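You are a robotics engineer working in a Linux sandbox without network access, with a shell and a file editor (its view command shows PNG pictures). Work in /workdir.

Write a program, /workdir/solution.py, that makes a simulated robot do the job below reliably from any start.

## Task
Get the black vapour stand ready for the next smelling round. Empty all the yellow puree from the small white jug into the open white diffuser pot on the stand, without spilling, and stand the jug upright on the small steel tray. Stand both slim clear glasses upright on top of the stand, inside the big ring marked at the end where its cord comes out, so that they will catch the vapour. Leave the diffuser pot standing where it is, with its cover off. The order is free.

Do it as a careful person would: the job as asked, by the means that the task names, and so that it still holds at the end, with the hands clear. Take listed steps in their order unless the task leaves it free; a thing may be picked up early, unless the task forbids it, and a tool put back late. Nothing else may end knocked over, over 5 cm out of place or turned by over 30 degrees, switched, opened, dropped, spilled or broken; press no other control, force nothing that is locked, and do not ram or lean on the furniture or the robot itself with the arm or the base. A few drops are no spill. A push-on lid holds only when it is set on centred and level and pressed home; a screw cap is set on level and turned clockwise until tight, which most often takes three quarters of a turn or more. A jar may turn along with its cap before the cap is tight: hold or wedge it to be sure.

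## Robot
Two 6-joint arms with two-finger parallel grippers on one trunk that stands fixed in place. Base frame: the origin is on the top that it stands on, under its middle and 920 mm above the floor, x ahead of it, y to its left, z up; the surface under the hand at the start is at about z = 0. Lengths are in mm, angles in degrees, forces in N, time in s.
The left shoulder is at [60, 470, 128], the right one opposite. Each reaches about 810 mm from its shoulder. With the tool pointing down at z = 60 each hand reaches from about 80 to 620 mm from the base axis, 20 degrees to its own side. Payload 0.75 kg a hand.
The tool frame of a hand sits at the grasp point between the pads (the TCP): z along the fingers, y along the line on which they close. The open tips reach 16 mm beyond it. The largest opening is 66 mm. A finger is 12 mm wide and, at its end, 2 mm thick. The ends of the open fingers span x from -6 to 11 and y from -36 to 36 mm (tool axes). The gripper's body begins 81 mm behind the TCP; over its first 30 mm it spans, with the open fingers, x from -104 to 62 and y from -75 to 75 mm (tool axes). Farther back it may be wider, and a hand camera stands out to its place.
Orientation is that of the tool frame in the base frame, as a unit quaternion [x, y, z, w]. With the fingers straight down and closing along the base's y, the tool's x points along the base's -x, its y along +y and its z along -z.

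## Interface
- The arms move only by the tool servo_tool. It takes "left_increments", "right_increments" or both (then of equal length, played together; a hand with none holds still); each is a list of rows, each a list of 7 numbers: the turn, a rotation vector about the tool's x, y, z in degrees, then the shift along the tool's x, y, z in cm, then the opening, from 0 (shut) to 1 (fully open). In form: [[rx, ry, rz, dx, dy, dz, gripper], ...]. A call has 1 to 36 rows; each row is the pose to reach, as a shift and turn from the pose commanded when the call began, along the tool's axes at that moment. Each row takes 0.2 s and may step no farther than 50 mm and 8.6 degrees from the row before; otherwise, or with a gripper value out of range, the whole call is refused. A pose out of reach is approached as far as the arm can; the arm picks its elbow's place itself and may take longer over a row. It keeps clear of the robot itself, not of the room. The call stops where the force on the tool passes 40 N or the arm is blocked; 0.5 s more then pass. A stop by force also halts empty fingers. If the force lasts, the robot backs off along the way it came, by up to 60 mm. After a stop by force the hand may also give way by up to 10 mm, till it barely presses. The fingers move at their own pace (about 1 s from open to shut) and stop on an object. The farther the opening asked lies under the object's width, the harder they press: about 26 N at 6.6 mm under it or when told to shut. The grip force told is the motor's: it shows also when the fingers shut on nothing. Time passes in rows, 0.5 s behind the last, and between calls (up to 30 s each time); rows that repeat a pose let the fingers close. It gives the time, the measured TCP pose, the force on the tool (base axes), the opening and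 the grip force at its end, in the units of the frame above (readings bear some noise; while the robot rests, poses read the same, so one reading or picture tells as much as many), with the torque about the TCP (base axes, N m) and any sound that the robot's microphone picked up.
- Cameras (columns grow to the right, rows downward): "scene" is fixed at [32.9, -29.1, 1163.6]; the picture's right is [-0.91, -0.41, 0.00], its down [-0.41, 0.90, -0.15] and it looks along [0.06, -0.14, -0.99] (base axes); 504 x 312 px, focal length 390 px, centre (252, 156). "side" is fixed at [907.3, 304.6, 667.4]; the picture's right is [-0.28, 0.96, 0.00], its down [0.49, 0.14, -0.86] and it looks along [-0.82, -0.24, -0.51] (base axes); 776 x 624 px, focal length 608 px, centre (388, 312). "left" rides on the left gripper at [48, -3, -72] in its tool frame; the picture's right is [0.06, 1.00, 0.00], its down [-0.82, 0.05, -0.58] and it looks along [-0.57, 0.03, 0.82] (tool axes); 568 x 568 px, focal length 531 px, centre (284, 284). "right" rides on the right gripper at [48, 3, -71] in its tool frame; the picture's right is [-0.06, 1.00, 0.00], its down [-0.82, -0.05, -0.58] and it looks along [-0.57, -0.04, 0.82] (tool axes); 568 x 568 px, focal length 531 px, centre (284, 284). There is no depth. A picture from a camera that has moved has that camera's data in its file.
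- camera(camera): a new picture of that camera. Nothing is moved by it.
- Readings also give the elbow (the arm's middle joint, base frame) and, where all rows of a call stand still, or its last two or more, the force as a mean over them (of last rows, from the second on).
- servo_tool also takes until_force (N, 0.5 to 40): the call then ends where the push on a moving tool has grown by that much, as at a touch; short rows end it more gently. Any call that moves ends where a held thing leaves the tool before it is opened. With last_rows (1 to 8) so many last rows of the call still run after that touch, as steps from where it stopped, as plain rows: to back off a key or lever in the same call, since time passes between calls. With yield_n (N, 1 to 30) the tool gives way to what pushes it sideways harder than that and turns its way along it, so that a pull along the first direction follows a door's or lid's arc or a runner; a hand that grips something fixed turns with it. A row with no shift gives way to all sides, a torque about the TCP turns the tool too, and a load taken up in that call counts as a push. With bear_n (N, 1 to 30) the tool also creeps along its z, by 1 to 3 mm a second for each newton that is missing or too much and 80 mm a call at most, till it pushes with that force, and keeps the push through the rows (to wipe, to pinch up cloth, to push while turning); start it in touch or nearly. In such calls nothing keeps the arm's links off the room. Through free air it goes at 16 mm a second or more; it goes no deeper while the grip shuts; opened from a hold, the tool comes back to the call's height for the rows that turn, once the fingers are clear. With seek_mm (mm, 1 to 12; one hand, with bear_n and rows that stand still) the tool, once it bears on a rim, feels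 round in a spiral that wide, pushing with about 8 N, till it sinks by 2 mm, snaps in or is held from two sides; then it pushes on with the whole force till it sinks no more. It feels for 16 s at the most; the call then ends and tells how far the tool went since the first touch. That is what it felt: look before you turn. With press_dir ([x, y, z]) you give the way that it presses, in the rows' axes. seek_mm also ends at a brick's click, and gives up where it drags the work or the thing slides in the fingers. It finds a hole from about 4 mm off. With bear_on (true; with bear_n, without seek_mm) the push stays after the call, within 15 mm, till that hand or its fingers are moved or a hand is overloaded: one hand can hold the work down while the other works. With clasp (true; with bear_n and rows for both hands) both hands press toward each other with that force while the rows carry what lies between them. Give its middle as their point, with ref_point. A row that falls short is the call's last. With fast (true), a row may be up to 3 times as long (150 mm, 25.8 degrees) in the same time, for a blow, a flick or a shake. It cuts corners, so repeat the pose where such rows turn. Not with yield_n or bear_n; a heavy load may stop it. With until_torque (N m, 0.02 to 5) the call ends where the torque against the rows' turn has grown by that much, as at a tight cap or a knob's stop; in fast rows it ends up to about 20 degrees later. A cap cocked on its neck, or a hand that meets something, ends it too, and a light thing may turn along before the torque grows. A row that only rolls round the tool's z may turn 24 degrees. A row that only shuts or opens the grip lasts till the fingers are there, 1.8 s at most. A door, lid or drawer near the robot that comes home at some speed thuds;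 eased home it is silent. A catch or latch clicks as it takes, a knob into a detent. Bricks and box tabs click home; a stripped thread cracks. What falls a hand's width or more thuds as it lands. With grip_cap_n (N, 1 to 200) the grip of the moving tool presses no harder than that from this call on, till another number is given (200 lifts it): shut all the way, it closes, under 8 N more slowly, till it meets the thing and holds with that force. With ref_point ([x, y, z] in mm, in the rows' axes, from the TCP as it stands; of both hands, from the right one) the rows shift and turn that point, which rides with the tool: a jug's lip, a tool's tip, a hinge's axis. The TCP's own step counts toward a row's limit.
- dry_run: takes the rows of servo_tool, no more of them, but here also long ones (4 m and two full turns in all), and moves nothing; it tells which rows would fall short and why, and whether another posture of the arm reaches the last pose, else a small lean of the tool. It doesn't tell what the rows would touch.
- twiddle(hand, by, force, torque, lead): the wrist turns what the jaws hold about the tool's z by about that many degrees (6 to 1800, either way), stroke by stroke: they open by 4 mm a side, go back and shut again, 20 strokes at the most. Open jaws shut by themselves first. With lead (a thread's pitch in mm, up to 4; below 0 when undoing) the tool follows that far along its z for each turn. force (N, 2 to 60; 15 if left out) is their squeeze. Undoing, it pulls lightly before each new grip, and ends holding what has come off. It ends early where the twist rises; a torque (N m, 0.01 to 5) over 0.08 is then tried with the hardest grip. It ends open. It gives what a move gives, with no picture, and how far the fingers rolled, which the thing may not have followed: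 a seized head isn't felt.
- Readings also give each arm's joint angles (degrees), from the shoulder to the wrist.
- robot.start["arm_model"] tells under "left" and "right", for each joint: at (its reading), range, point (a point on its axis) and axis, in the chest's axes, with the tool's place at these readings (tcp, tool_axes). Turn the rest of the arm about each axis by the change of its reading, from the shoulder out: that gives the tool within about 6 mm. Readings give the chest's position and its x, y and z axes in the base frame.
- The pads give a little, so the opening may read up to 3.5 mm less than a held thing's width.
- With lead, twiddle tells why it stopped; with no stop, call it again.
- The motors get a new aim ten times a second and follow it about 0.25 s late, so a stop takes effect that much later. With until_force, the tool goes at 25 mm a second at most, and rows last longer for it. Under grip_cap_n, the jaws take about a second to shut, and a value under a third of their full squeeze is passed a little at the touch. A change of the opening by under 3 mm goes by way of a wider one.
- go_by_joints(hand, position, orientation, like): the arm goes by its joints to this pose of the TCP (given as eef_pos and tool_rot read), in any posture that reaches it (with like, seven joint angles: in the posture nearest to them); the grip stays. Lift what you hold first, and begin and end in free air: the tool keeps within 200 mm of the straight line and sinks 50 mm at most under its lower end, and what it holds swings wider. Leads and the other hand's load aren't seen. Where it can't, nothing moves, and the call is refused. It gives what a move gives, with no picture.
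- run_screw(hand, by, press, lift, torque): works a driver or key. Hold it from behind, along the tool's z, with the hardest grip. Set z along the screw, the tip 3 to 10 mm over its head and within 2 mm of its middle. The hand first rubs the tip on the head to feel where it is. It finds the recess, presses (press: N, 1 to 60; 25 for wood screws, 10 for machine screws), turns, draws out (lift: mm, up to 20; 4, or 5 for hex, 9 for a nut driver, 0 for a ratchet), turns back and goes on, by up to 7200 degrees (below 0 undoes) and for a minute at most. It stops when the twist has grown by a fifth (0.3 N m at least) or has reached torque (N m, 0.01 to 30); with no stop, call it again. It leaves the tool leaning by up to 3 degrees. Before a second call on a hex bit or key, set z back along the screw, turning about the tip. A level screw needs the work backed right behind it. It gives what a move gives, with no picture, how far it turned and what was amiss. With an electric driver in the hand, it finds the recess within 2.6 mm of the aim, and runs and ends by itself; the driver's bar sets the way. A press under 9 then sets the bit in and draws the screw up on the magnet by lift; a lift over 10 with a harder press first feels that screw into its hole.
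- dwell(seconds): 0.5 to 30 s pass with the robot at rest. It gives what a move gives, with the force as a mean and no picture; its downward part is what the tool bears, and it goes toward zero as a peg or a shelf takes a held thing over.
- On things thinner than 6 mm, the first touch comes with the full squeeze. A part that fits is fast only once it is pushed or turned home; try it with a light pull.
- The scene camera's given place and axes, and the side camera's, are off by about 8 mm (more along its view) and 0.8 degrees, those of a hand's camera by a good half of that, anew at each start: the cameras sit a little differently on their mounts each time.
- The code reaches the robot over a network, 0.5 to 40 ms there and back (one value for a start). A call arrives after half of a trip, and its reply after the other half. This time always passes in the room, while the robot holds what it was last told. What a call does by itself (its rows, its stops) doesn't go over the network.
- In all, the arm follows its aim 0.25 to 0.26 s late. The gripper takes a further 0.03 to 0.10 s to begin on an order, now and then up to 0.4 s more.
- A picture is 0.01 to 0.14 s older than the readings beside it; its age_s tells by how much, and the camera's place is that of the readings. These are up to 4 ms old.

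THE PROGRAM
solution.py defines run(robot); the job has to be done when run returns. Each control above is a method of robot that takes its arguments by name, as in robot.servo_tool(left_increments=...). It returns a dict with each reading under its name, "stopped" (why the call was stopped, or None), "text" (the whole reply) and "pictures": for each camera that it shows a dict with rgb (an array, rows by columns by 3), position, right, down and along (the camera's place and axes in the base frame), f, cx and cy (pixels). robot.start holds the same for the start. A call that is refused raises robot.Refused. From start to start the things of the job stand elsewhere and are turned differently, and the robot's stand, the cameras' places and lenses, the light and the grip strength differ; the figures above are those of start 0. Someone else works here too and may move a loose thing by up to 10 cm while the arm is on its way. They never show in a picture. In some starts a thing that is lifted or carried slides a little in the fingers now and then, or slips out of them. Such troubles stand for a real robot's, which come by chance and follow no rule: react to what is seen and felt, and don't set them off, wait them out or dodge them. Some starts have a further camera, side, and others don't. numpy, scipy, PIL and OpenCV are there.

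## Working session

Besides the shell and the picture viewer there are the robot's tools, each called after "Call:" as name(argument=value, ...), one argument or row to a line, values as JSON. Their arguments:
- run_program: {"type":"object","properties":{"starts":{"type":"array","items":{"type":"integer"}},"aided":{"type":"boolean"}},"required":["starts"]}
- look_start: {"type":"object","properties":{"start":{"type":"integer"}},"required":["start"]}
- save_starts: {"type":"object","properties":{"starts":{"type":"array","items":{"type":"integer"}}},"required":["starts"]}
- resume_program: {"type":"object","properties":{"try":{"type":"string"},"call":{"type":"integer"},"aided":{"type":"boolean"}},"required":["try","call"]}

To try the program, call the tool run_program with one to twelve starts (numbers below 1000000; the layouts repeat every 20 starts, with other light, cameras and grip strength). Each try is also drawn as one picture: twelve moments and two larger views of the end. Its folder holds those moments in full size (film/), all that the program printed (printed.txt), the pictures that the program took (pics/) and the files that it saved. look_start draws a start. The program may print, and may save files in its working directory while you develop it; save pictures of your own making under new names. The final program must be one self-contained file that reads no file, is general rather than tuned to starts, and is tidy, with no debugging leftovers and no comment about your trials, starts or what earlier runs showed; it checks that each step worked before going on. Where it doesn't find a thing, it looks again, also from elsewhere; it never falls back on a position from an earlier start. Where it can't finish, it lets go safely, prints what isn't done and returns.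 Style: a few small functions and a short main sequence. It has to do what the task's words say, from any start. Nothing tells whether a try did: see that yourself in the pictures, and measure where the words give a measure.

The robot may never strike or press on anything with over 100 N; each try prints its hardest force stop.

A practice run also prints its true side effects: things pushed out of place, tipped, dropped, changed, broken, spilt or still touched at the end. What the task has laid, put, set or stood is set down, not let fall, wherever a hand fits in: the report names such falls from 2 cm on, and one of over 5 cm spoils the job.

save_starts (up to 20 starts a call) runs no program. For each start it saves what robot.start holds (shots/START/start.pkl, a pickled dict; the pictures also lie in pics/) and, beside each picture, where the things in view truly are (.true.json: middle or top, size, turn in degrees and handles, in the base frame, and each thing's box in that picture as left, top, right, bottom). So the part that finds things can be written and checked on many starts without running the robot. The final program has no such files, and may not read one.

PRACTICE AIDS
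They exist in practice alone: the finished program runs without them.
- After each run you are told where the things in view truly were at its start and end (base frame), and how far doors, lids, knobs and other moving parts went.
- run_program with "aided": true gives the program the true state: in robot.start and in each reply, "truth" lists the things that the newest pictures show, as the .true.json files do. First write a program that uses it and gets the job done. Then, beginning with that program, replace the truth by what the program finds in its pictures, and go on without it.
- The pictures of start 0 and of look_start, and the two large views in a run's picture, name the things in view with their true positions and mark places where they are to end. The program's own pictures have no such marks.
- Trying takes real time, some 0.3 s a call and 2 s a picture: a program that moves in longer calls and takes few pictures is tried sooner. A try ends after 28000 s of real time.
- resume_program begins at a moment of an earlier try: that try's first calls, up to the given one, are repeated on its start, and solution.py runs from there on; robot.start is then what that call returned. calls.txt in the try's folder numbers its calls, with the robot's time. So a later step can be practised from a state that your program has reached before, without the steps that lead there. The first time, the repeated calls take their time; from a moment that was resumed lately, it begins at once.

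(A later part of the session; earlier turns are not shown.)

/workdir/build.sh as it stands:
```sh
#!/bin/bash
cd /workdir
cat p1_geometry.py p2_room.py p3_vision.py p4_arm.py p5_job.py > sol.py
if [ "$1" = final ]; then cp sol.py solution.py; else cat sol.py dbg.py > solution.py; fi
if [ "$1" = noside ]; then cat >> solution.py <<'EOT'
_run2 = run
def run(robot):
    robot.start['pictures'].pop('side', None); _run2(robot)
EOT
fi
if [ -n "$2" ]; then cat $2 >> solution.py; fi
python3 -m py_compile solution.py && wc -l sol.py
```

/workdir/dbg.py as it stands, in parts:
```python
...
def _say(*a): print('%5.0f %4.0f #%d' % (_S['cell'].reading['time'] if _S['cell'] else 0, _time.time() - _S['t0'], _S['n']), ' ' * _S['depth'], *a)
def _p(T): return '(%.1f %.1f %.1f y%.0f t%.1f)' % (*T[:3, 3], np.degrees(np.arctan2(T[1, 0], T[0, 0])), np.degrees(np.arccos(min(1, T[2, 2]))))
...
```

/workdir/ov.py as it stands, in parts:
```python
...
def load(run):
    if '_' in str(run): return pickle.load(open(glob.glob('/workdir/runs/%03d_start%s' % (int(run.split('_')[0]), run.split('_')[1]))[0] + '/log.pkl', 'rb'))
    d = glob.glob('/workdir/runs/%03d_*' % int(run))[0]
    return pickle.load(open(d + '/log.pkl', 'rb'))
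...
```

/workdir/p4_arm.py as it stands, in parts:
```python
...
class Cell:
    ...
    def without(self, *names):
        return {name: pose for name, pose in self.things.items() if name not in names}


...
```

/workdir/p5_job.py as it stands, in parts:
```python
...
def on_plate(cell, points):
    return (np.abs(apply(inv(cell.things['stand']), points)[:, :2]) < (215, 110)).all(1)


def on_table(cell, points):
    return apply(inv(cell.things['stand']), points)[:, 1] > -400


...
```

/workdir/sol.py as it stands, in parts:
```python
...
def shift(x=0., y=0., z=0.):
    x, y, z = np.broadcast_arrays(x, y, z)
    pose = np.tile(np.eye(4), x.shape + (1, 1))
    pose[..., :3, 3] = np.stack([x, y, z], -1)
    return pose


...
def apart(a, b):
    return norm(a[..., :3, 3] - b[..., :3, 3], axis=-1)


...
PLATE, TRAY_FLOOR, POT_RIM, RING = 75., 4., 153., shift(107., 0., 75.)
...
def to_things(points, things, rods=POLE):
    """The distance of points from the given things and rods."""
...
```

View /workdir/v/end.png

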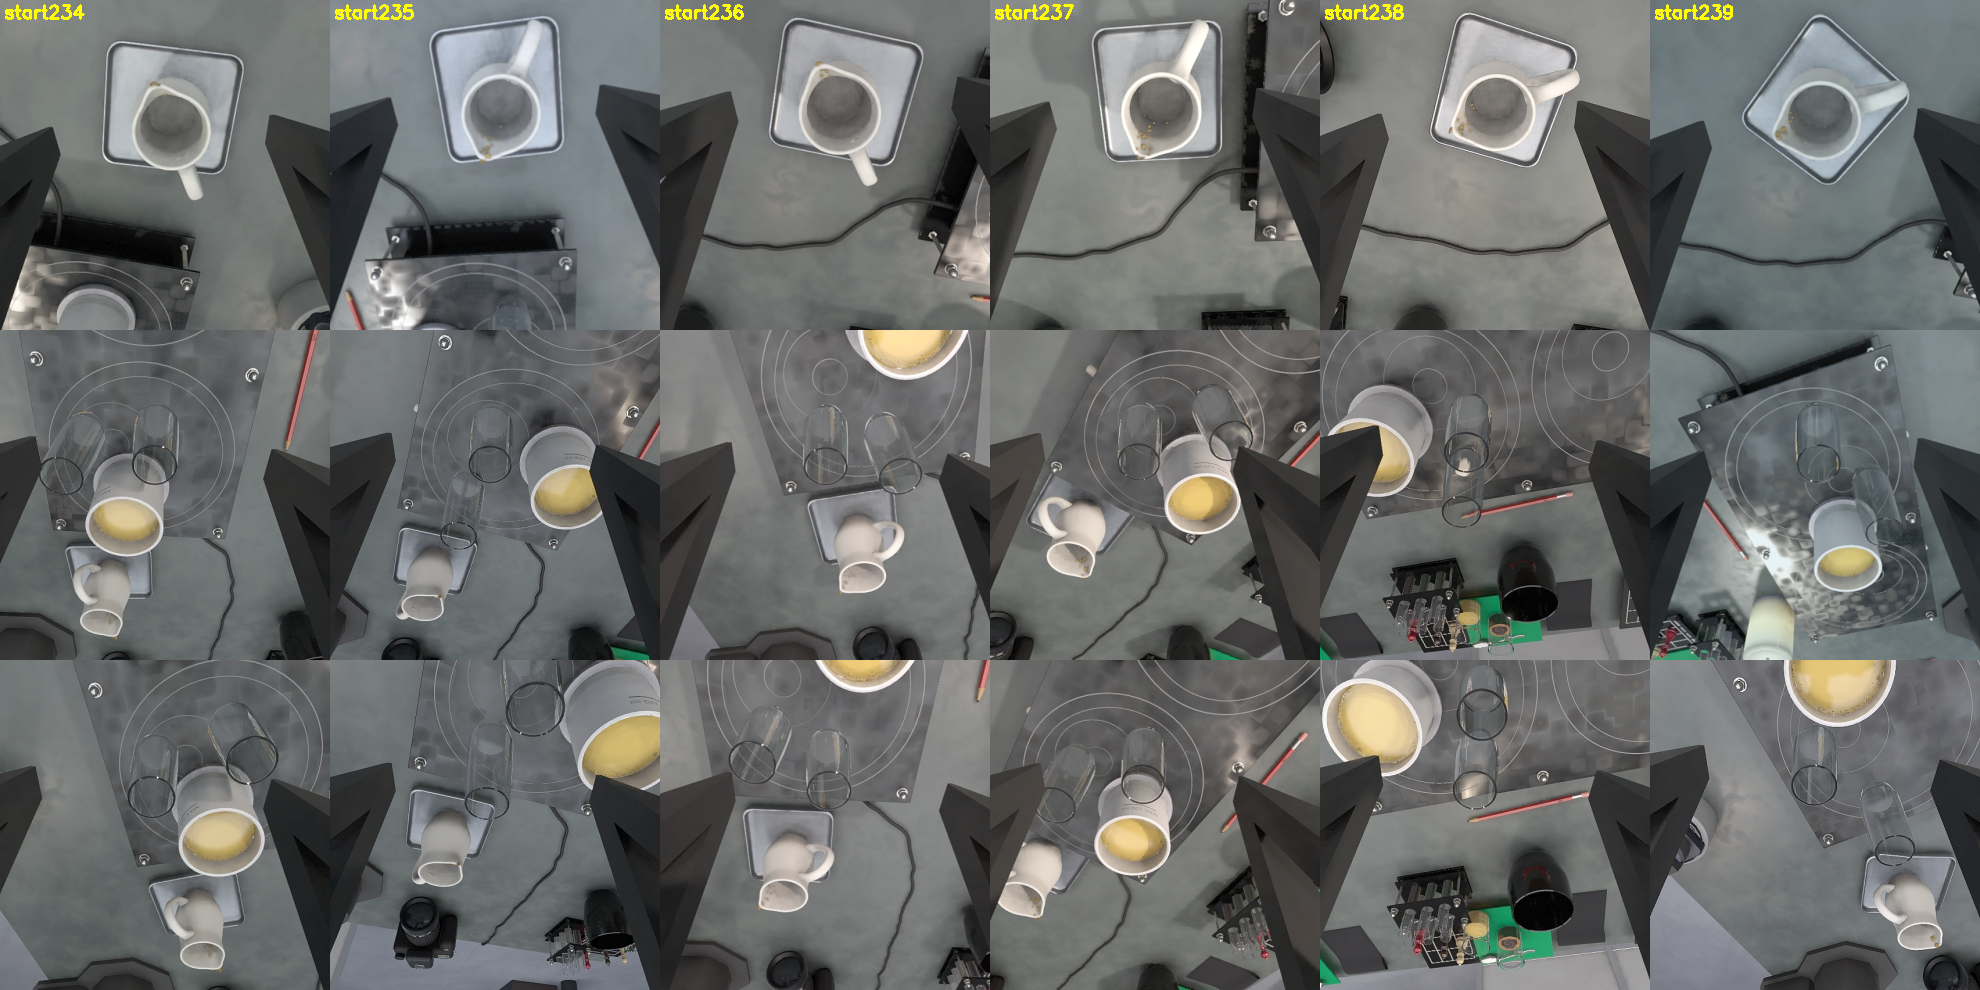

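View /workdir/runs/051_start234/film.png

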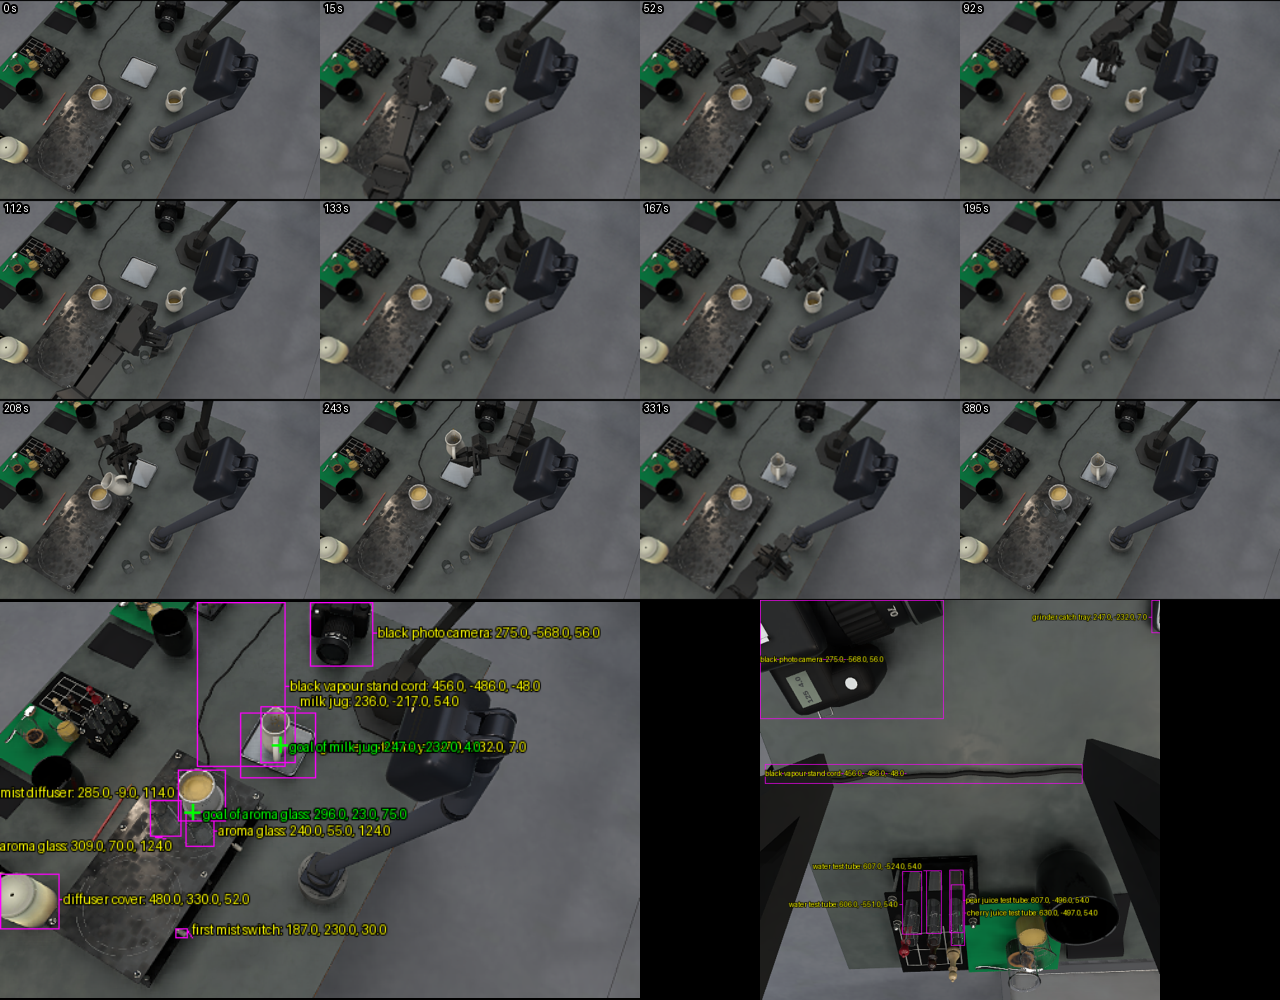

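```bash
cd /workdir && ls runs/051_start234/pics | grep png | tr '\n' ' '; echo; sed -n 85,150p runs/051_start234/calls.txt | cut -c1-130
```

```text
000_left.png 000_right.png 000_scene.png 000_side.png 001_scene.png 002_scene.png 003_side.png 013_left.png 022_left.png 030_left.png 036_left.png 039_left.png 042_left.png 053_right.png 063_right.png 067_right.png 071_right.png 079_right.png 082_right.png 086_right.png 090_right.png 098_left.png 101_left.png 102_scene.png 103_side.png 111_right.png 116_scene.png 117_side.png 120_right.png 123_right.png 129_scene.png 130_side.png 131_right.png 135_scene.png 136_side.png 137_right.png 138_scene.png 139_side.png 142_scene.png 143_side.png 144_right.png 167_scene.png 168_side.png 171_right.png 174_scene.png 175_side.png 178_right.png 180_right.png 187_scene.png 188_side.png 189_right.png 191_scene.png 192_side.png 193_right.png 194_scene.png 195_side.png 202_scene.png 203_side.png 204_right.png 206_scene.png 207_side.png 208_right.png 219_scene.png 220_side.png 227_scene.png 228_side.png 229_right.png 246_scene.png 247_side.png 253_right.png 261_left.png 265_left.png 267_left.png 278_left.png 294_left.png 297_left.png 305_left.png 308_left.png 318_left.png 334_left.png 335_scene.png 336_side.png 343_right.png 348_left.png 350_left.png 
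85 111.4 s go_by_joints
86 111.4 s camera
87 111.7 s camera
88 111.8 s camera
89 113.9 s go_by_joints
90 115.2 s go_by_joints
91 116.6 s go_by_joints
92 117.9 s go_by_joints
93 119.3 s go_by_joints
94 120.7 s go_by_joints
95 120.7 s camera
96 122.7 s go_by_joints
97 123.9 s go_by_joints
98 125.0 s go_by_joints
99 125.0 s camera
100 125.1 s camera
101 127.4 s servo_tool
102 129.1 s servo_tool
103 129.2 s camera
104 130.6 s servo_tool
105 131.3 s servo_tool
106 131.4 s camera
107 133.2 s servo_tool
108 134.8 s servo_tool
109 136.5 s servo_tool
110 138.8 s servo_tool
111 138.8 s camera
112 138.9 s camera
113 139.0 s camera
114 141.8 s go_by_joints
115 143.0 s go_by_joints
116 144.3 s go_by_joints
117 144.3 s camera
118 144.4 s camera
119 144.4 s camera
120 146.1 s camera
121 146.2 s camera
122 148.2 s go_by_joints
123 149.6 s go_by_joints
124 149.6 s camera
125 149.6 s camera
126 149.8 s camera
127 153.4 s servo_tool
128 154.7 s servo_tool
129 156.1 s servo_tool
130 157.4 s servo_tool
131 158.3 s servo_tool
132 159.2 s servo_tool
133 160.2 s servo_tool
134 161.1 s servo_tool
135 162.0 s servo_tool
136 164.9 s servo_tool
137 167.0 s servo_tool
138 167.8 s servo_tool
139 168.5 s servo_tool
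140 169.2 s servo_tool
141 169.9 s servo_tool
142 172.1 s servo_tool
143 174.0 s servo_tool
144 174.7 s servo_tool
145 176.7 s servo_tool
146 176.7 s camera
147 176.7 s camera
148 178.9 s go_by_joints
149 180.3 s go_by_joints
150 180.3 s camera
```

```bash
cd /workdir && python3 - <<'E'
import numpy as np, json, glob
# true end places, copied from the run reports: ring, glass, glass, jug (x, y, turn), tray, pot at start, pot at end
R={220:((296,-77),(341,-84),(315,-25),(267,-292,29),(252,-296)),
221:((296,23),(277,70),(337,72),(214,-319,70),(209,-333)),
222:((296,123),(255,145),(331,166),(240,-112,128),(253,-124)),
223:((296,73),(343,82),(265,112),(252,-185,107),(254,-196)),
224:((296,73),(312,117),(247,80),(248,-138,123),(256,-149)),
225:((296,73),(341,83),(247,66),(249,-210,131),(261,-219)),
226:((296,-27),(316,33),(240,7),(253,-249,101),(260,-260)),
227:((-196,77),(-185,51),(-235,105),(-160,355,-107),(-157,366)),
228:((296,123),(338,99),(265,86),(248,-112,143),(259,-122)),
229:((296,23),(354,36),(277,-16),(264,-239,109),(272,-256)),
230:((296,23),(254,72),(336,73),(259,-198,102),(260,-210)),
231:((296,23),(343,34),(247,33),(221,-236,-110),(230,-220)),
232:((296,123),(293,77),(325,158),(239,-171,124),(253,-181)),
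233:((296,-177),(265,-213),(336,-150),(280,-511,-16),(266,-516)),
234:((296,23),(240,55),(309,70),(236,-217,121),(247,-232)),
235:((296,23),(258,-16),(262,63),(246,-248,-116),(255,-237)),
236:((296,123),(253,99),(309,80),(276,-104,36),(260,-110)),
237:((296,123),(296,185),(247,131),(254,-62,151),(268,-73)),
238:((296,73),(348,106),(295,122),(251,-251,122),(260,-261)),
239:((296,23),(271,-41),(236,42),(241,-249,120),(253,-260))}
for s,(r,a,b,j,t) in R.items():
    d=lambda p,q: np.hypot(p[0]-q[0],p[1]-q[1])
    print(s,'glasses from ring centre %.0f %.0f'%(d(a,r),d(b,r)),'jug middle from tray centre %.0f'%d(j,t))
for f in sorted(glob.glob('shots/0/*.true.json')+glob.glob('shots/0/pics/*.true.json'))[:4]:
    J=json.load(open(f)); J=J if isinstance(J,list) else J.get('things',J)
    for t in J:
        if isinstance(t,dict) and any(k in t.get('name','') for k in('ring','aroma','catch tray','jug')): print(t)
    break
E
```

```text
220 glasses from ring centre 46 55 jug middle from tray centre 16
221 glasses from ring centre 51 64 jug middle from tray centre 15
222 glasses from ring centre 47 55 jug middle from tray centre 18
223 glasses from ring centre 48 50 jug middle from tray centre 11
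224 glasses from ring centre 47 49 jug middle from tray centre 14
225 glasses from ring centre 46 49 jug middle from tray centre 15
226 glasses from ring centre 63 66 jug middle from tray centre 13
227 glasses from ring centre 28 48 jug middle from tray centre 11
228 glasses from ring centre 48 48 jug middle from tray centre 15
229 glasses from ring centre 59 43 jug middle from tray centre 19
230 glasses from ring centre 65 64 jug middle from tray centre 12
231 glasses from ring centre 48 50 jug middle from tray centre 18
232 glasses from ring centre 46 45 jug middle from tray centre 17
233 glasses from ring centre 48 48 jug middle from tray centre 15
234 glasses from ring centre 64 49 jug middle from tray centre 19
235 glasses from ring centre 54 52 jug middle from tray centre 14
236 glasses from ring centre 49 45 jug middle from tray centre 17
237 glasses from ring centre 62 50 jug middle from tray centre 18
238 glasses from ring centre 62 49 jug middle from tray centre 13
239 glasses from ring centre 69 63 jug middle from tray centre 16
{'name': 'milk jug', 'centre': [18.0, -255.0, 50.0], 'size': [115.0, 75.0, 100.0], 'yaw': 13.0, 'tilt': 0, 'foot_top_z': [0.0, 100.0], 'handles': [[70.0, -243.0, 64.0]]}
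{'name': 'catch tray', 'top': [252.0, -296.0, 4.0], 'size': [134.0, 124.0], 'yaw': 154.0}
{'name': 'aroma glass', 'centre': [76.0, -63.0, 49.0], 'size': [39.0, 39.0, 98.0], 'yaw': -143.0, 'tilt': 0, 'foot_top_z': [0.0, 98.0]}
{'name': 'second vapour ring', 'top': [296.0, -77.0, 75.0], 'size': [200.0, 200.0], 'yaw': -90.0}
{'name': 'aroma glass', 'centre': [66.0, 105.0, 49.0], 'size': [39.0, 39.0, 98.0], 'yaw': -176.0, 'tilt': 0, 'foot_top_z': [0.0, 98.0]}
{'name': 'grinder catch tray', 'centre': [252.0, -296.0, 7.0], 'size': [140.0, 130.0, 14.0], 'yaw': 154.0, 'tilt': 0, 'foot_top_z': [0.0, 14.0]}
```

```bash
cd /workdir && python3 - <<'E'
import cv2,numpy as np
d='runs/051_start234/pics/'
def L(n,s=380): 
    im=cv2.imread(d+n+'.png'); h,w=im.shape[:2]; im=cv2.resize(im,(int(w*s/h),s)); cv2.putText(im,n,(4,18),0,.6,(0,255,255),2); return im
r1=np.hstack([L(n) for n in ('123_right','131_right','137_right','144_right','189_right')])
r2=np.hstack([L(n,382) for n in ('130_side','136_side','143_side','192_side')])
w=min(r1.shape[1],r2.shape[1])
cv2.imwrite('v/s234.png',np.vstack([r1[:,:w],r2[:,:w]]))
E
```

```text
(no output)
```

View /workdir/v/s234.png

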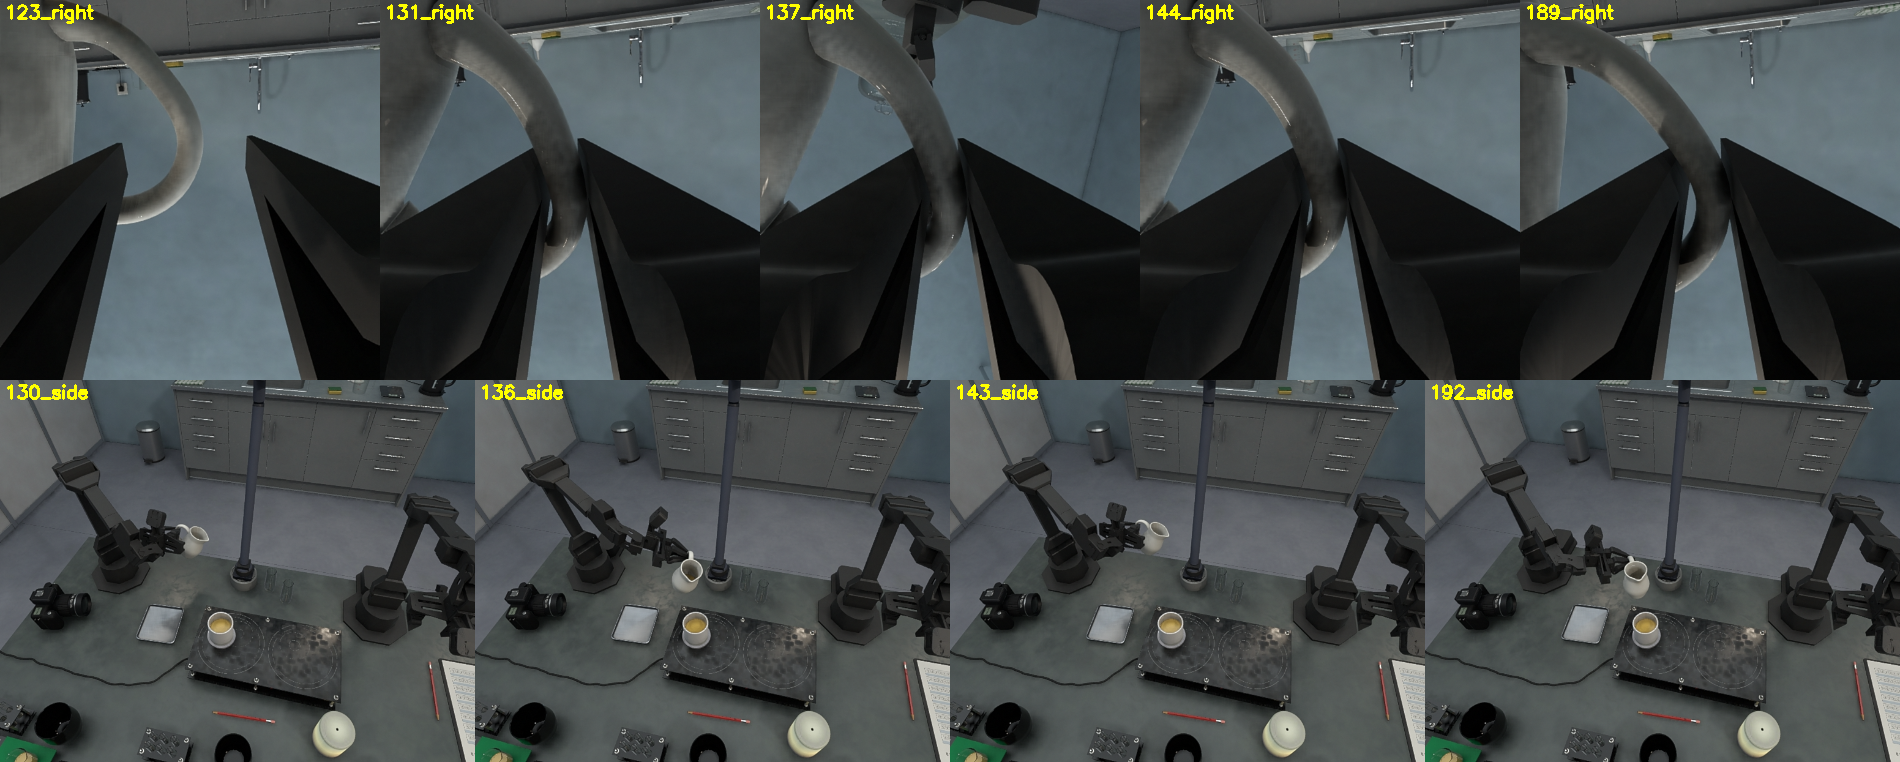

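```bash
cd /workdir && cat emul.py; echo ------; cat moved.py; echo -----; grep -l -i "EMUL\|fake move\|displac" runs/*/solution.py | head -20; grep -h -E "has been moved|not seen where it was" runs/*/printed.txt | sed -E 's/^ *[0-9]+ +[0-9]+ #[0-9]+ +//' | sort | uniq -c
```

```text
# ---- practice only: make the jug hang askew on its first lift
_EM = {'left': 1, 'yaw': 0, 'open': 14.5}
_grasp0, _lift0 = grasp, lift
def askew(arm):
    tool = arm.pose(); side = np.sign(arm.grip[1, 2]); c = shift(*tool[:3, 3])
    arm.jaws(.4)
    arm.slide(c @ turn('z', -side * _EM['yaw']) @ inv(c) @ tool @ shift(z=1.), 4); arm.settle(c @ turn('z', -side * _EM['yaw']) @ inv(c) @ tool, 2)
    arm.jaws(0)
def loosen(arm):
    arm.jaws(_EM['open'] / 66); arm.jaws(0)
def lift(arm):
    first = arm.held == 'jug' and _EM['left'] > 0
    if first and _EM['yaw']: askew(arm)
    _lift0(arm)
    if first: _EM['left'] -= 1; loosen(arm)
------
import glob, re, sys
for f in sorted(glob.glob('/workdir/runs/*/printed.txt')):
    if int(f.split('/')[3][:3]) < int(sys.argv[1]): continue
    seen, grasped, ev = {}, set(), []
    for l in open(f):
        m = re.search(r'> grasp \w+ (?:\w+ )?(jug|glass)', l)
        if m: grasped.add(m.group(1))
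        m = re.search(r'^ *(\d+).*TRUTH (\w+) (\w+) \(([-\d.]+), ([-\d.]+), ([-\d.]+)\)', l)
        if m and m.group(3) not in grasped:
            p = tuple(map(float, m.groups()[3:])); k = m.group(3); s = seen.setdefault(k, [])
            if all(max(abs(a - b) for a, b in zip(p, o)) > 1.5 for o in s):
                s.append(p)
                if len(s) > (2 if k == 'glass' else 1): ev.append((m.group(1), k, s[0], p))
    if ev: print(f.split('/')[3], ev[:3])
-----
      4 ! grasp the first glass is not seen where it was
      4 ! move_glass the first glass is not seen where it was
      4 ! sight the first glass is not seen where it was
      4 stand the first glass in the ring: the first glass is not seen where it was
```

```bash
cd /workdir && cat > emul2.py <<'E'

# ---- practice only: make the program's belief stale, as if the thing had been moved after it was seen
_EM = {'done': set(), 'rng': None}
def _stale(cell, name, tag):
    if tag in _EM['done']: return
    _EM['done'].add(tag)
    rng = _EM['rng'] = _EM['rng'] or np.random.default_rng(int(abs(cell.things['pot'][0, 3] * 1000)))
    pose = cell.things[name]
    for _ in range(300):
        a, r = rng.uniform(0, 2 * np.pi), rng.uniform(20, 100)
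        new = shift(r * np.cos(a), r * np.sin(a)) @ pose
        p = new[None, :3, 3]
        ok = on_plate(cell, p)[0] and apart(new, cell.things['stand'] @ RING) < 85 if name == 'pot' else \
            on_table(cell, p)[0] and to_things(p + (0, 0, 5), cell.without(name))[0] > {'jug': 55, 'tray': 70}.get(name, 35)
        if ok:
            cell.things[name] = new; _say('STALE', name, _p(pose), '->', _p(new)); return
    _say('STALE none', name)
_take0, _move0, _pour0 = take_jug, move_glass, pour
def take_jug(cell):
    _stale(cell, 'jug', 'jug'); return _take0(cell)
def move_glass(cell, name, *a):
    _stale(cell, name, name); return _move0(cell, name, *a)
def pour(cell, arm):
    _stale(cell, 'pot', 'pot'); _pour0(cell, arm); _stale(cell, 'tray', 'tray')
E
./build.sh debug emul2.py
```

```text
1351 sol.py
```

Call:
run_program(
  starts=[301,303,307,312,315,319],
  aided=true,
)

```text
start 301: the program ran to its end; ended at 1219 s after 1037 calls; force stops 0; side effects: none; picture: runs/052_start301/film.png
truly, at the start (base frame, mm): milk jug middle [-6.0, -165.0, 50.0], turned -90.0 degrees; mist diffuser middle [259.0, -14.0, 114.0], turned -148.0 degrees; catch tray top [209.0, -333.0, 4.0], turned 2.0 degrees; aroma glass middle [73.0, 90.0, 49.0], turned -7.0 degrees; second vapour ring top [296.0, 23.0, 75.0], turned -90.0 degrees; aroma glass middle [59.0, 186.0, 49.0], turned -73.0 degrees; diffuser cover middle [480.0, 330.0, 52.0], turned -90.0 degrees; pencil middle [280.0, 625.0, 4.0], turned -2.0 degrees; black tasting cup middle [585.0, 506.0, 50.0], turned -90.0 degrees; pear juice test tube middle [592.0, 387.0, 54.0], turned -92.0 degrees; grinder catch tray middle [209.0, -333.0, 7.0], turned 2.0 degrees; water test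 tube middle [591.0, 359.0, 54.0], turned -92.0 degrees; water test tube middle [590.0, 332.0, 54.0], turned -92.0 degrees; cherry juice test tube middle [615.0, 386.0, 54.0], turned -92.0 degrees; lime syrup test tube middle [614.0, 358.0, 54.0], turned -92.0 degrees; lime syrup test tube middle [613.0, 331.0, 54.0], turned -92.0 degrees
truly, at the end (base frame, mm): milk jug middle [208.0, -318.0, 54.0], turned 81.0 degrees; mist diffuser middle [259.0, -14.0, 114.0], turned -148.0 degrees; catch tray top [209.0, -333.0, 4.0], turned 2.0 degrees; aroma glass middle [335.0, 50.0, 124.0], turned 62.0 degrees; second vapour ring top [296.0, 23.0, 75.0], turned -90.0 degrees; aroma glass middle [279.0, 69.0, 124.0], turned -82.0 degrees; black photo camera middle [275.0, -568.0, 56.0], turned -165.0 degrees; diffuser cover middle [480.0, 330.0, 52.0], turned -90.0 degrees; pencil middle [280.0, 625.0, 4.0], turned -2.0 degrees; grinder catch tray middle [209.0, -333.0, 7.0], turned 2.0 degrees; black tasting cup middle [585.0, 506.0, 50.0], turned -90.0 degrees; pear juice test tube middle [592.0, 387.0, 54.0], turned -92.0 degrees; black vapour stand cord middle [456.0, -486.0, -48.0]; pear juice test tube middle [607.0, -496.0, 54.0], turned -91.0 degrees; water test tube middle [591.0, 359.0, 54.0], turned -92.0 degrees; water test tube middle [607.0, -524.0, 54.0], turned -91.0 degrees
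truly, parts that move: second mist switch turns from 0 (shut) to 50 (open) degrees: -0 at the start, -0 to -0 on the way, -0 at the end; first mist switch turns from 0 (shut) to 50 (open) degrees: -0 at the start, -0 to -0 on the way, -0 at the end
======================================================================================================================================================================================================================================================================================================================================================================================================================================================================================================================================================================================================================================================================================================================================================================================================================================================================================================================================================================================================================================================================================================================================================================================================================================================================================================================================================================================================================================================================================================================================================================================================================================================================================================================================================================================================================================================================================================================================================================================================================================================================================================================================================================================================================================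=============================================================================================================================================================================================================================================================================================================================================================

start 303: the program ran to its end; ended at 406 s after 354 calls; force stops 0; side effects: none; picture: runs/052_start303/film.png
truly, at the start (base frame, mm): milk jug middle [-5.0, -188.0, 50.0], turned -160.0 degrees; mist diffuser middle [249.0, 18.0, 114.0], turned 26.0 degrees; catch tray top [254.0, -196.0, 4.0], turned 68.0 degrees; aroma glass middle [94.0, 73.0, 49.0], turned 34.0 degrees; second vapour ring top [296.0, 73.0, 75.0], turned -90.0 degrees; aroma glass middle [75.0, 257.0, 49.0], turned 137.0 degrees; black photo camera middle [275.0, -518.0, 56.0], turned -165.0 degrees; diffuser cover middle [480.0, 380.0, 52.0], turned -90.0 degrees; first mist switch middle [187.0, 280.0, 30.0], turned to -0.0 degrees (shut 0.0, open 50.0); pencil middle [280.0, 675.0, 4.0], turned -2.0 degrees; pear juice test tube middle [592.0, 437.0, 54.0], turned -92.0 degrees; water test tube middle [591.0, 409.0, 54.0], turned -92.0 degrees; water test tube middle [590.0, 382.0, 54.0], turned -92.0 degrees; black vapour stand cord middle [456.0, -436.0, -48.0]; black vapour stand middle [296.0, 180.0, 43.0], turned -90.0 degrees; water test tube middle [607.0, -474.0, 54.0], turned -91.0 degrees
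truly, at the end (base frame, mm): milk jug middle [239.0, -183.0, 54.0], turned 107.0 degrees; mist diffuser middle [249.0, 18.0, 114.0], turned 26.0 degrees; catch tray top [254.0, -196.0, 4.0], turned 68.0 degrees; aroma glass middle [334.0, 101.0, 124.0], turned 78.0 degrees; second vapour ring top [296.0, 73.0, 75.0], turned -90.0 degrees; aroma glass middle [266.0, 110.0, 124.0], turned 128.0 degrees; black photo camera middle [275.0, -518.0, 56.0], turned -165.0 degrees; diffuser cover middle [480.0, 380.0, 52.0], turned -90.0 degrees; first mist switch middle [187.0, 280.0, 30.0], turned to -0.0 degrees (shut 0.0, open 50.0); pencil middle [280.0, 675.0, 4.0], turned -2.0 degrees; pear juice test tube middle [592.0, 437.0, 54.0], turned -92.0 degrees; water test tube middle [591.0, 409.0, 54.0], turned -92.0 degrees; water test tube middle [590.0, 382.0, 54.0], turned -92.0 degrees; black vapour stand middle [296.0, 180.0, 43.0], turned -90.0 degrees; black vapour stand cord middle [456.0, -436.0, -48.0]; black tasting cup middle [585.0, 556.0, 50.0], turned -90.0 degrees
truly, parts that move: first mist switch turns from 0 (shut) to 50 (open) degrees: -0 at the start, -0 to -0 on the way, -0 at the end; second mist switch turns from 0 (shut) to 50 (open) degrees: -0 at the start, -0 to -0 on the way, -0 at the end
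================================================================================================================================================================================================================================================================================================================================================================================================================================================================================================================================================================================================================================================================================================================================================================================================================================================================================================================================================================================================================================================================================================================================================================================================================================================================================================================================================================================================================================================================================================================================================================================================================================================================================================================================================================================================================================================================================================================================================================================================================================================================================================================================================================================================================================================================================================================================================================================================================================================================================================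===================================================================================================

start 307: the program ran to its end; ended at 467 s after 411 calls; force stops 0; side effects: none; picture: runs/052_start307/film.png
truly, at the start (base frame, mm): milk jug middle [43.0, 239.0, 50.0], turned -99.0 degrees; mist diffuser middle [-150.0, 129.0, 114.0], turned 121.0 degrees; catch tray top [-157.0, 366.0, 4.0], turned 169.0 degrees; aroma glass middle [10.0, 135.0, 49.0], turned 140.0 degrees; second vapour ring top [-196.0, 77.0, 75.0], turned 90.0 degrees; aroma glass middle [98.0, 70.0, 49.0], turned -67.0 degrees
truly, at the end (base frame, mm): milk jug middle [-161.0, 351.0, 54.0], turned -102.0 degrees; mist diffuser middle [-150.0, 129.0, 114.0], turned 121.0 degrees; aroma glass middle [-177.0, 57.0, 124.0], turned 130.0 degrees; second vapour ring top [-196.0, 77.0, 75.0], turned 90.0 degrees; aroma glass middle [-237.0, 104.0, 124.0], turned -124.0 degrees
truly, parts that move: second mist switch turns from 0 (shut) to 50 (open) degrees: -0 at the start, -0 to -0 on the way, -0 at the end; first mist switch turns from 0 (shut) to 50 (open) degrees: -0 at the start, -0 to -0 on the way, -0 at the end
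================================================================================================================================================================================================================================================================================================================================================================================================================================================================================================================================================================================================================================================================================================================================================================================================================================================================================================================================================================================================================================================================================================================================================================================================================================================================================================================================================================================================================================================================================================================================================================================================================================================================================================================================================================================================================================================================================================================================================================================================================================================================================================================================================================================================================================================================================================================================================================================================================================================================================================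===================================================================================================

start 312: the program ran to its end; ended at 476 s after 401 calls; force stops 0; side effects: none; picture: runs/052_start312/film.png
truly, at the start (base frame, mm): milk jug middle [99.0, -167.0, 50.0], turned 73.0 degrees; mist diffuser middle [244.0, 140.0, 114.0], turned -37.0 degrees; catch tray top [253.0, -181.0, 4.0], turned 176.0 degrees; aroma glass middle [67.0, 86.0, 49.0], turned -72.0 degrees; second vapour ring top [296.0, 123.0, 75.0], turned -90.0 degrees; aroma glass middle [137.0, 297.0, 49.0], turned 103.0 degrees; black photo camera middle [275.0, -468.0, 56.0], turned -165.0 degrees; diffuser cover middle [480.0, 430.0, 52.0], turned -90.0 degrees; black vapour stand middle [296.0, 230.0, 43.0], turned -90.0 degrees; water test tube middle [591.0, 459.0, 54.0], turned -92.0 degrees; pear juice test tube middle [592.0, 487.0, 54.0], turned -92.0 degrees; water test tube middle [590.0, 432.0, 54.0], turned -92.0 degrees; water test tube middle [606.0, -451.0, 54.0], turned -91.0 degrees; pencil middle [280.0, 725.0, 4.0], turned -2.0 degrees; water test tube middle [607.0, -424.0, 54.0], turned -91.0 degrees; black vapour stand cord middle [456.0, -386.0, -48.0]
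truly, at the end (base frame, mm): milk jug middle [241.0, -169.0, 54.0], turned 130.0 degrees; mist diffuser middle [244.0, 140.0, 114.0], turned -37.0 degrees; catch tray top [253.0, -181.0, 4.0], turned 176.0 degrees; aroma glass middle [293.0, 76.0, 124.0], turned -61.0 degrees; second vapour ring top [296.0, 123.0, 75.0], turned -90.0 degrees; aroma glass middle [323.0, 159.0, 124.0], turned 153.0 degrees; black photo camera middle [275.0, -468.0, 56.0], turned -165.0 degrees; diffuser cover middle [480.0, 430.0, 52.0], turned -90.0 degrees; black vapour stand middle [296.0, 230.0, 43.0], turned -90.0 degrees; water test tube middle [591.0, 459.0, 54.0], turned -92.0 degrees; water test tube middle [590.0, 432.0, 54.0], turned -92.0 degrees; pear juice test tube middle [592.0, 487.0, 54.0], turned -92.0 degrees; water test tube middle [606.0, -451.0, 54.0], turned -91.0 degrees; water test tube middle [607.0, -424.0, 54.0], turned -91.0 degrees; black vapour stand cord middle [456.0, -386.0, -48.0]; pear juice test tube middle [607.0, -396.0, 54.0], turned -91.0 degrees
truly, parts that move: second mist switch turns from 0 (shut) to 50 (open) degrees: -0 at the start, -0 to -0 on the way, -0 at the end; first mist switch turns from 0 (shut) to 50 (open) degrees: -0 at the start, -0 to -0 on the way, -0 at the end
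================================================================================================================================================================================================================================================================================================================================================================================================================================================================================================================================================================================================================================================================================================================================================================================================================================================================================================================================================================================================================================================================================================================================================================================================================================================================================================================================================================================================================================================================================================================================================================================================================================================================================================================================================================================================================================================================================================================================================================================================================================================================================================================================================================================================================================================================================================================================================================================================================================================================================================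===================================================================================================

start 315: the program ran to its end; ended at 341 s after 301 calls; force stops 0; side effects: aroma glass was dropped, not set down; aroma glass was let fall 9 cm into its place; picture: runs/052_start315/film.png
truly, at the start (base frame, mm): milk jug middle [3.0, -153.0, 50.0], turned -62.0 degrees; mist diffuser middle [345.0, 43.0, 114.0], turned -177.0 degrees; catch tray top [256.0, -237.0, 4.0], turned -87.0 degrees; aroma glass middle [143.0, 108.0, 49.0], turned 22.0 degrees; second vapour ring top [296.0, 23.0, 75.0], turned -90.0 degrees; aroma glass middle [91.0, 226.0, 49.0], turned -127.0 degrees; black photo camera middle [275.0, -568.0, 56.0], turned -165.0 degrees; diffuser cover middle [480.0, 330.0, 52.0], turned -90.0 degrees; pencil middle [280.0, 625.0, 4.0], turned -2.0 degrees; first mist switch middle [187.0, 230.0, 30.0], turned to -0.0 degrees (shut 0.0, open 50.0); grinder catch tray middle [256.0, -237.0, 7.0], turned -87.0 degrees; black tasting cup middle [585.0, 506.0, 50.0], turned -90.0 degrees; black vapour stand cord middle [456.0, -486.0, -48.0]; pear juice test tube middle [592.0, 387.0, 54.0], turned -92.0 degrees; pear juice test tube middle [607.0, -496.0, 54.0], turned -91.0 degrees; water test tube middle [607.0, -524.0, 54.0], turned -91.0 degrees
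truly, at the end (base frame, mm): milk jug middle [249.0, -247.0, 54.0], turned -118.0 degrees; mist diffuser middle [345.0, 43.0, 114.0], turned -177.0 degrees; catch tray top [256.0, -237.0, 4.0], turned -87.0 degrees; aroma glass middle [270.0, 66.0, 124.0], turned 45.0 degrees; second vapour ring top [296.0, 23.0, 75.0], turned -90.0 degrees; aroma glass middle [253.0, 5.0, 124.0], turned -155.0 degrees; black photo camera middle [275.0, -568.0, 56.0], turned -165.0 degrees; diffuser cover middle [480.0, 330.0, 52.0], turned -90.0 degrees; pencil middle [280.0, 625.0, 4.0], turned -2.0 degrees; black tasting cup middle [585.0, 506.0, 50.0], turned -90.0 degrees; first mist switch middle [187.0, 230.0, 30.0], turned to -0.0 degrees (shut 0.0, open 50.0); grinder catch tray middle [256.0, -237.0, 7.0], turned -87.0 degrees; pear juice test tube middle [592.0, 387.0, 54.0], turned -92.0 degrees; black vapour stand cord middle [456.0, -486.0, -48.0]; water test tube middle [591.0, 359.0, 54.0], turned -92.0 degrees; pear juice test tube middle [607.0, -496.0, 54.0], turned -91.0 degrees
truly, parts that move: first mist switch turns from 0 (shut) to 50 (open) degrees: -0 at the start, -0 to -0 on the way, -0 at the end; second mist switch turns from 0 (shut) to 50 (open) degrees: -0 at the start, -0 to -0 on the way, -0 at the end
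================================================================================================================================================================================================================================================================================================================================================================================================================================================================================================================================================================================================================================================================================================================================================================================================================================================================================================================================================================================================================================================================================================================================================================================================================================================================================================================================================================================================================================================================================================================================================================================================================================================================================================================================================================================================================================================================================================================================================================================================================================================================================================================================================================================================================================================================================================================================================================================================================================================================================================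===================================================================================================

start 319: the program ran to its end; ended at 575 s after 485 calls; force stops 3, the hardest at 40 N; side effects: aroma glass tipped; spilled 35 ml or g; aroma glass was dropped, not set down; something was spilt; aroma glass was let fall 6 cm into its place; picture: runs/052_start319/film.png
truly, at the start (base frame, mm): milk jug middle [109.0, -228.0, 50.0], turned 89.0 degrees; mist diffuser middle [283.0, 101.0, 114.0], turned 143.0 degrees; catch tray top [253.0, -260.0, 4.0], turned -26.0 degrees; aroma glass middle [97.0, -33.0, 49.0], turned -160.0 degrees; second vapour ring top [296.0, 23.0, 75.0], turned -90.0 degrees; aroma glass middle [85.0, 55.0, 49.0], turned -50.0 degrees; black photo camera middle [275.0, -568.0, 56.0], turned -165.0 degrees; diffuser cover middle [480.0, 330.0, 52.0], turned -90.0 degrees; pencil middle [280.0, 625.0, 4.0], turned -2.0 degrees; grinder catch tray middle [253.0, -260.0, 7.0], turned -26.0 degrees; black tasting cup middle [585.0, 506.0, 50.0], turned -90.0 degrees; pear juice test tube middle [592.0, 387.0, 54.0], turned -92.0 degrees; black vapour stand cord middle [456.0, -486.0, -48.0]; water test tube middle [591.0, 359.0, 54.0], turned -92.0 degrees; pear juice test tube middle [607.0, -496.0, 54.0], turned -91.0 degrees; water test tube middle [607.0, -524.0, 54.0], turned -91.0 degrees
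truly, at the end (base frame, mm): milk jug middle [241.0, -244.0, 54.0], turned 90.0 degrees; mist diffuser middle [283.0, 101.0, 114.0], turned 143.0 degrees; catch tray top [253.0, -260.0, 4.0], turned -26.0 degrees; aroma glass middle [138.0, -107.0, 18.0], turned -149.0 degrees; second vapour ring top [296.0, 23.0, 75.0], turned -90.0 degrees; aroma glass middle [238.0, 36.0, 124.0], turned 67.0 degrees; black photo camera middle [275.0, -568.0, 56.0], turned -165.0 degrees; diffuser cover middle [480.0, 330.0, 52.0], turned -90.0 degrees; pencil middle [280.0, 625.0, 4.0], turned -2.0 degrees; grinder catch tray middle [253.0, -260.0, 7.0], turned -26.0 degrees; black vapour stand cord middle [456.0, -486.0, -48.0]; pear juice test tube middle [607.0, -496.0, 54.0], turned -91.0 degrees; water test tube middle [607.0, -524.0, 54.0], turned -91.0 degrees; water test tube middle [606.0, -551.0, 54.0], turned -91.0 degrees; cherry juice test tube middle [630.0, -497.0, 54.0], turned -91.0 degrees; lime syrup test tube middle [629.0, -524.0, 54.0], turned -91.0 degrees
truly, parts that move: second mist switch turns from 0 (shut) to 50 (open) degrees: -0 at the start, -0 to -0 on the way, -0 at the end; first mist switch turns from 0 (shut) to 50 (open) degrees: -0 at the start, -0 to -0 on the way, -0 at the end
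================================================================================================================================================================================================================================================================================================================================================================================================================================================================================================================================================================================================================================================================================================================================================================================================================================================================================================================================================================================================================================================================================================================================================================================================================================================================================================================================================================================================================================================================================================================================================================================================================================================================================================================================================================================================================================================================================================================================================================================================================================================================================================================================================================================================================================================================================================================================================================================================================================================================================================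===================================================================================================
```

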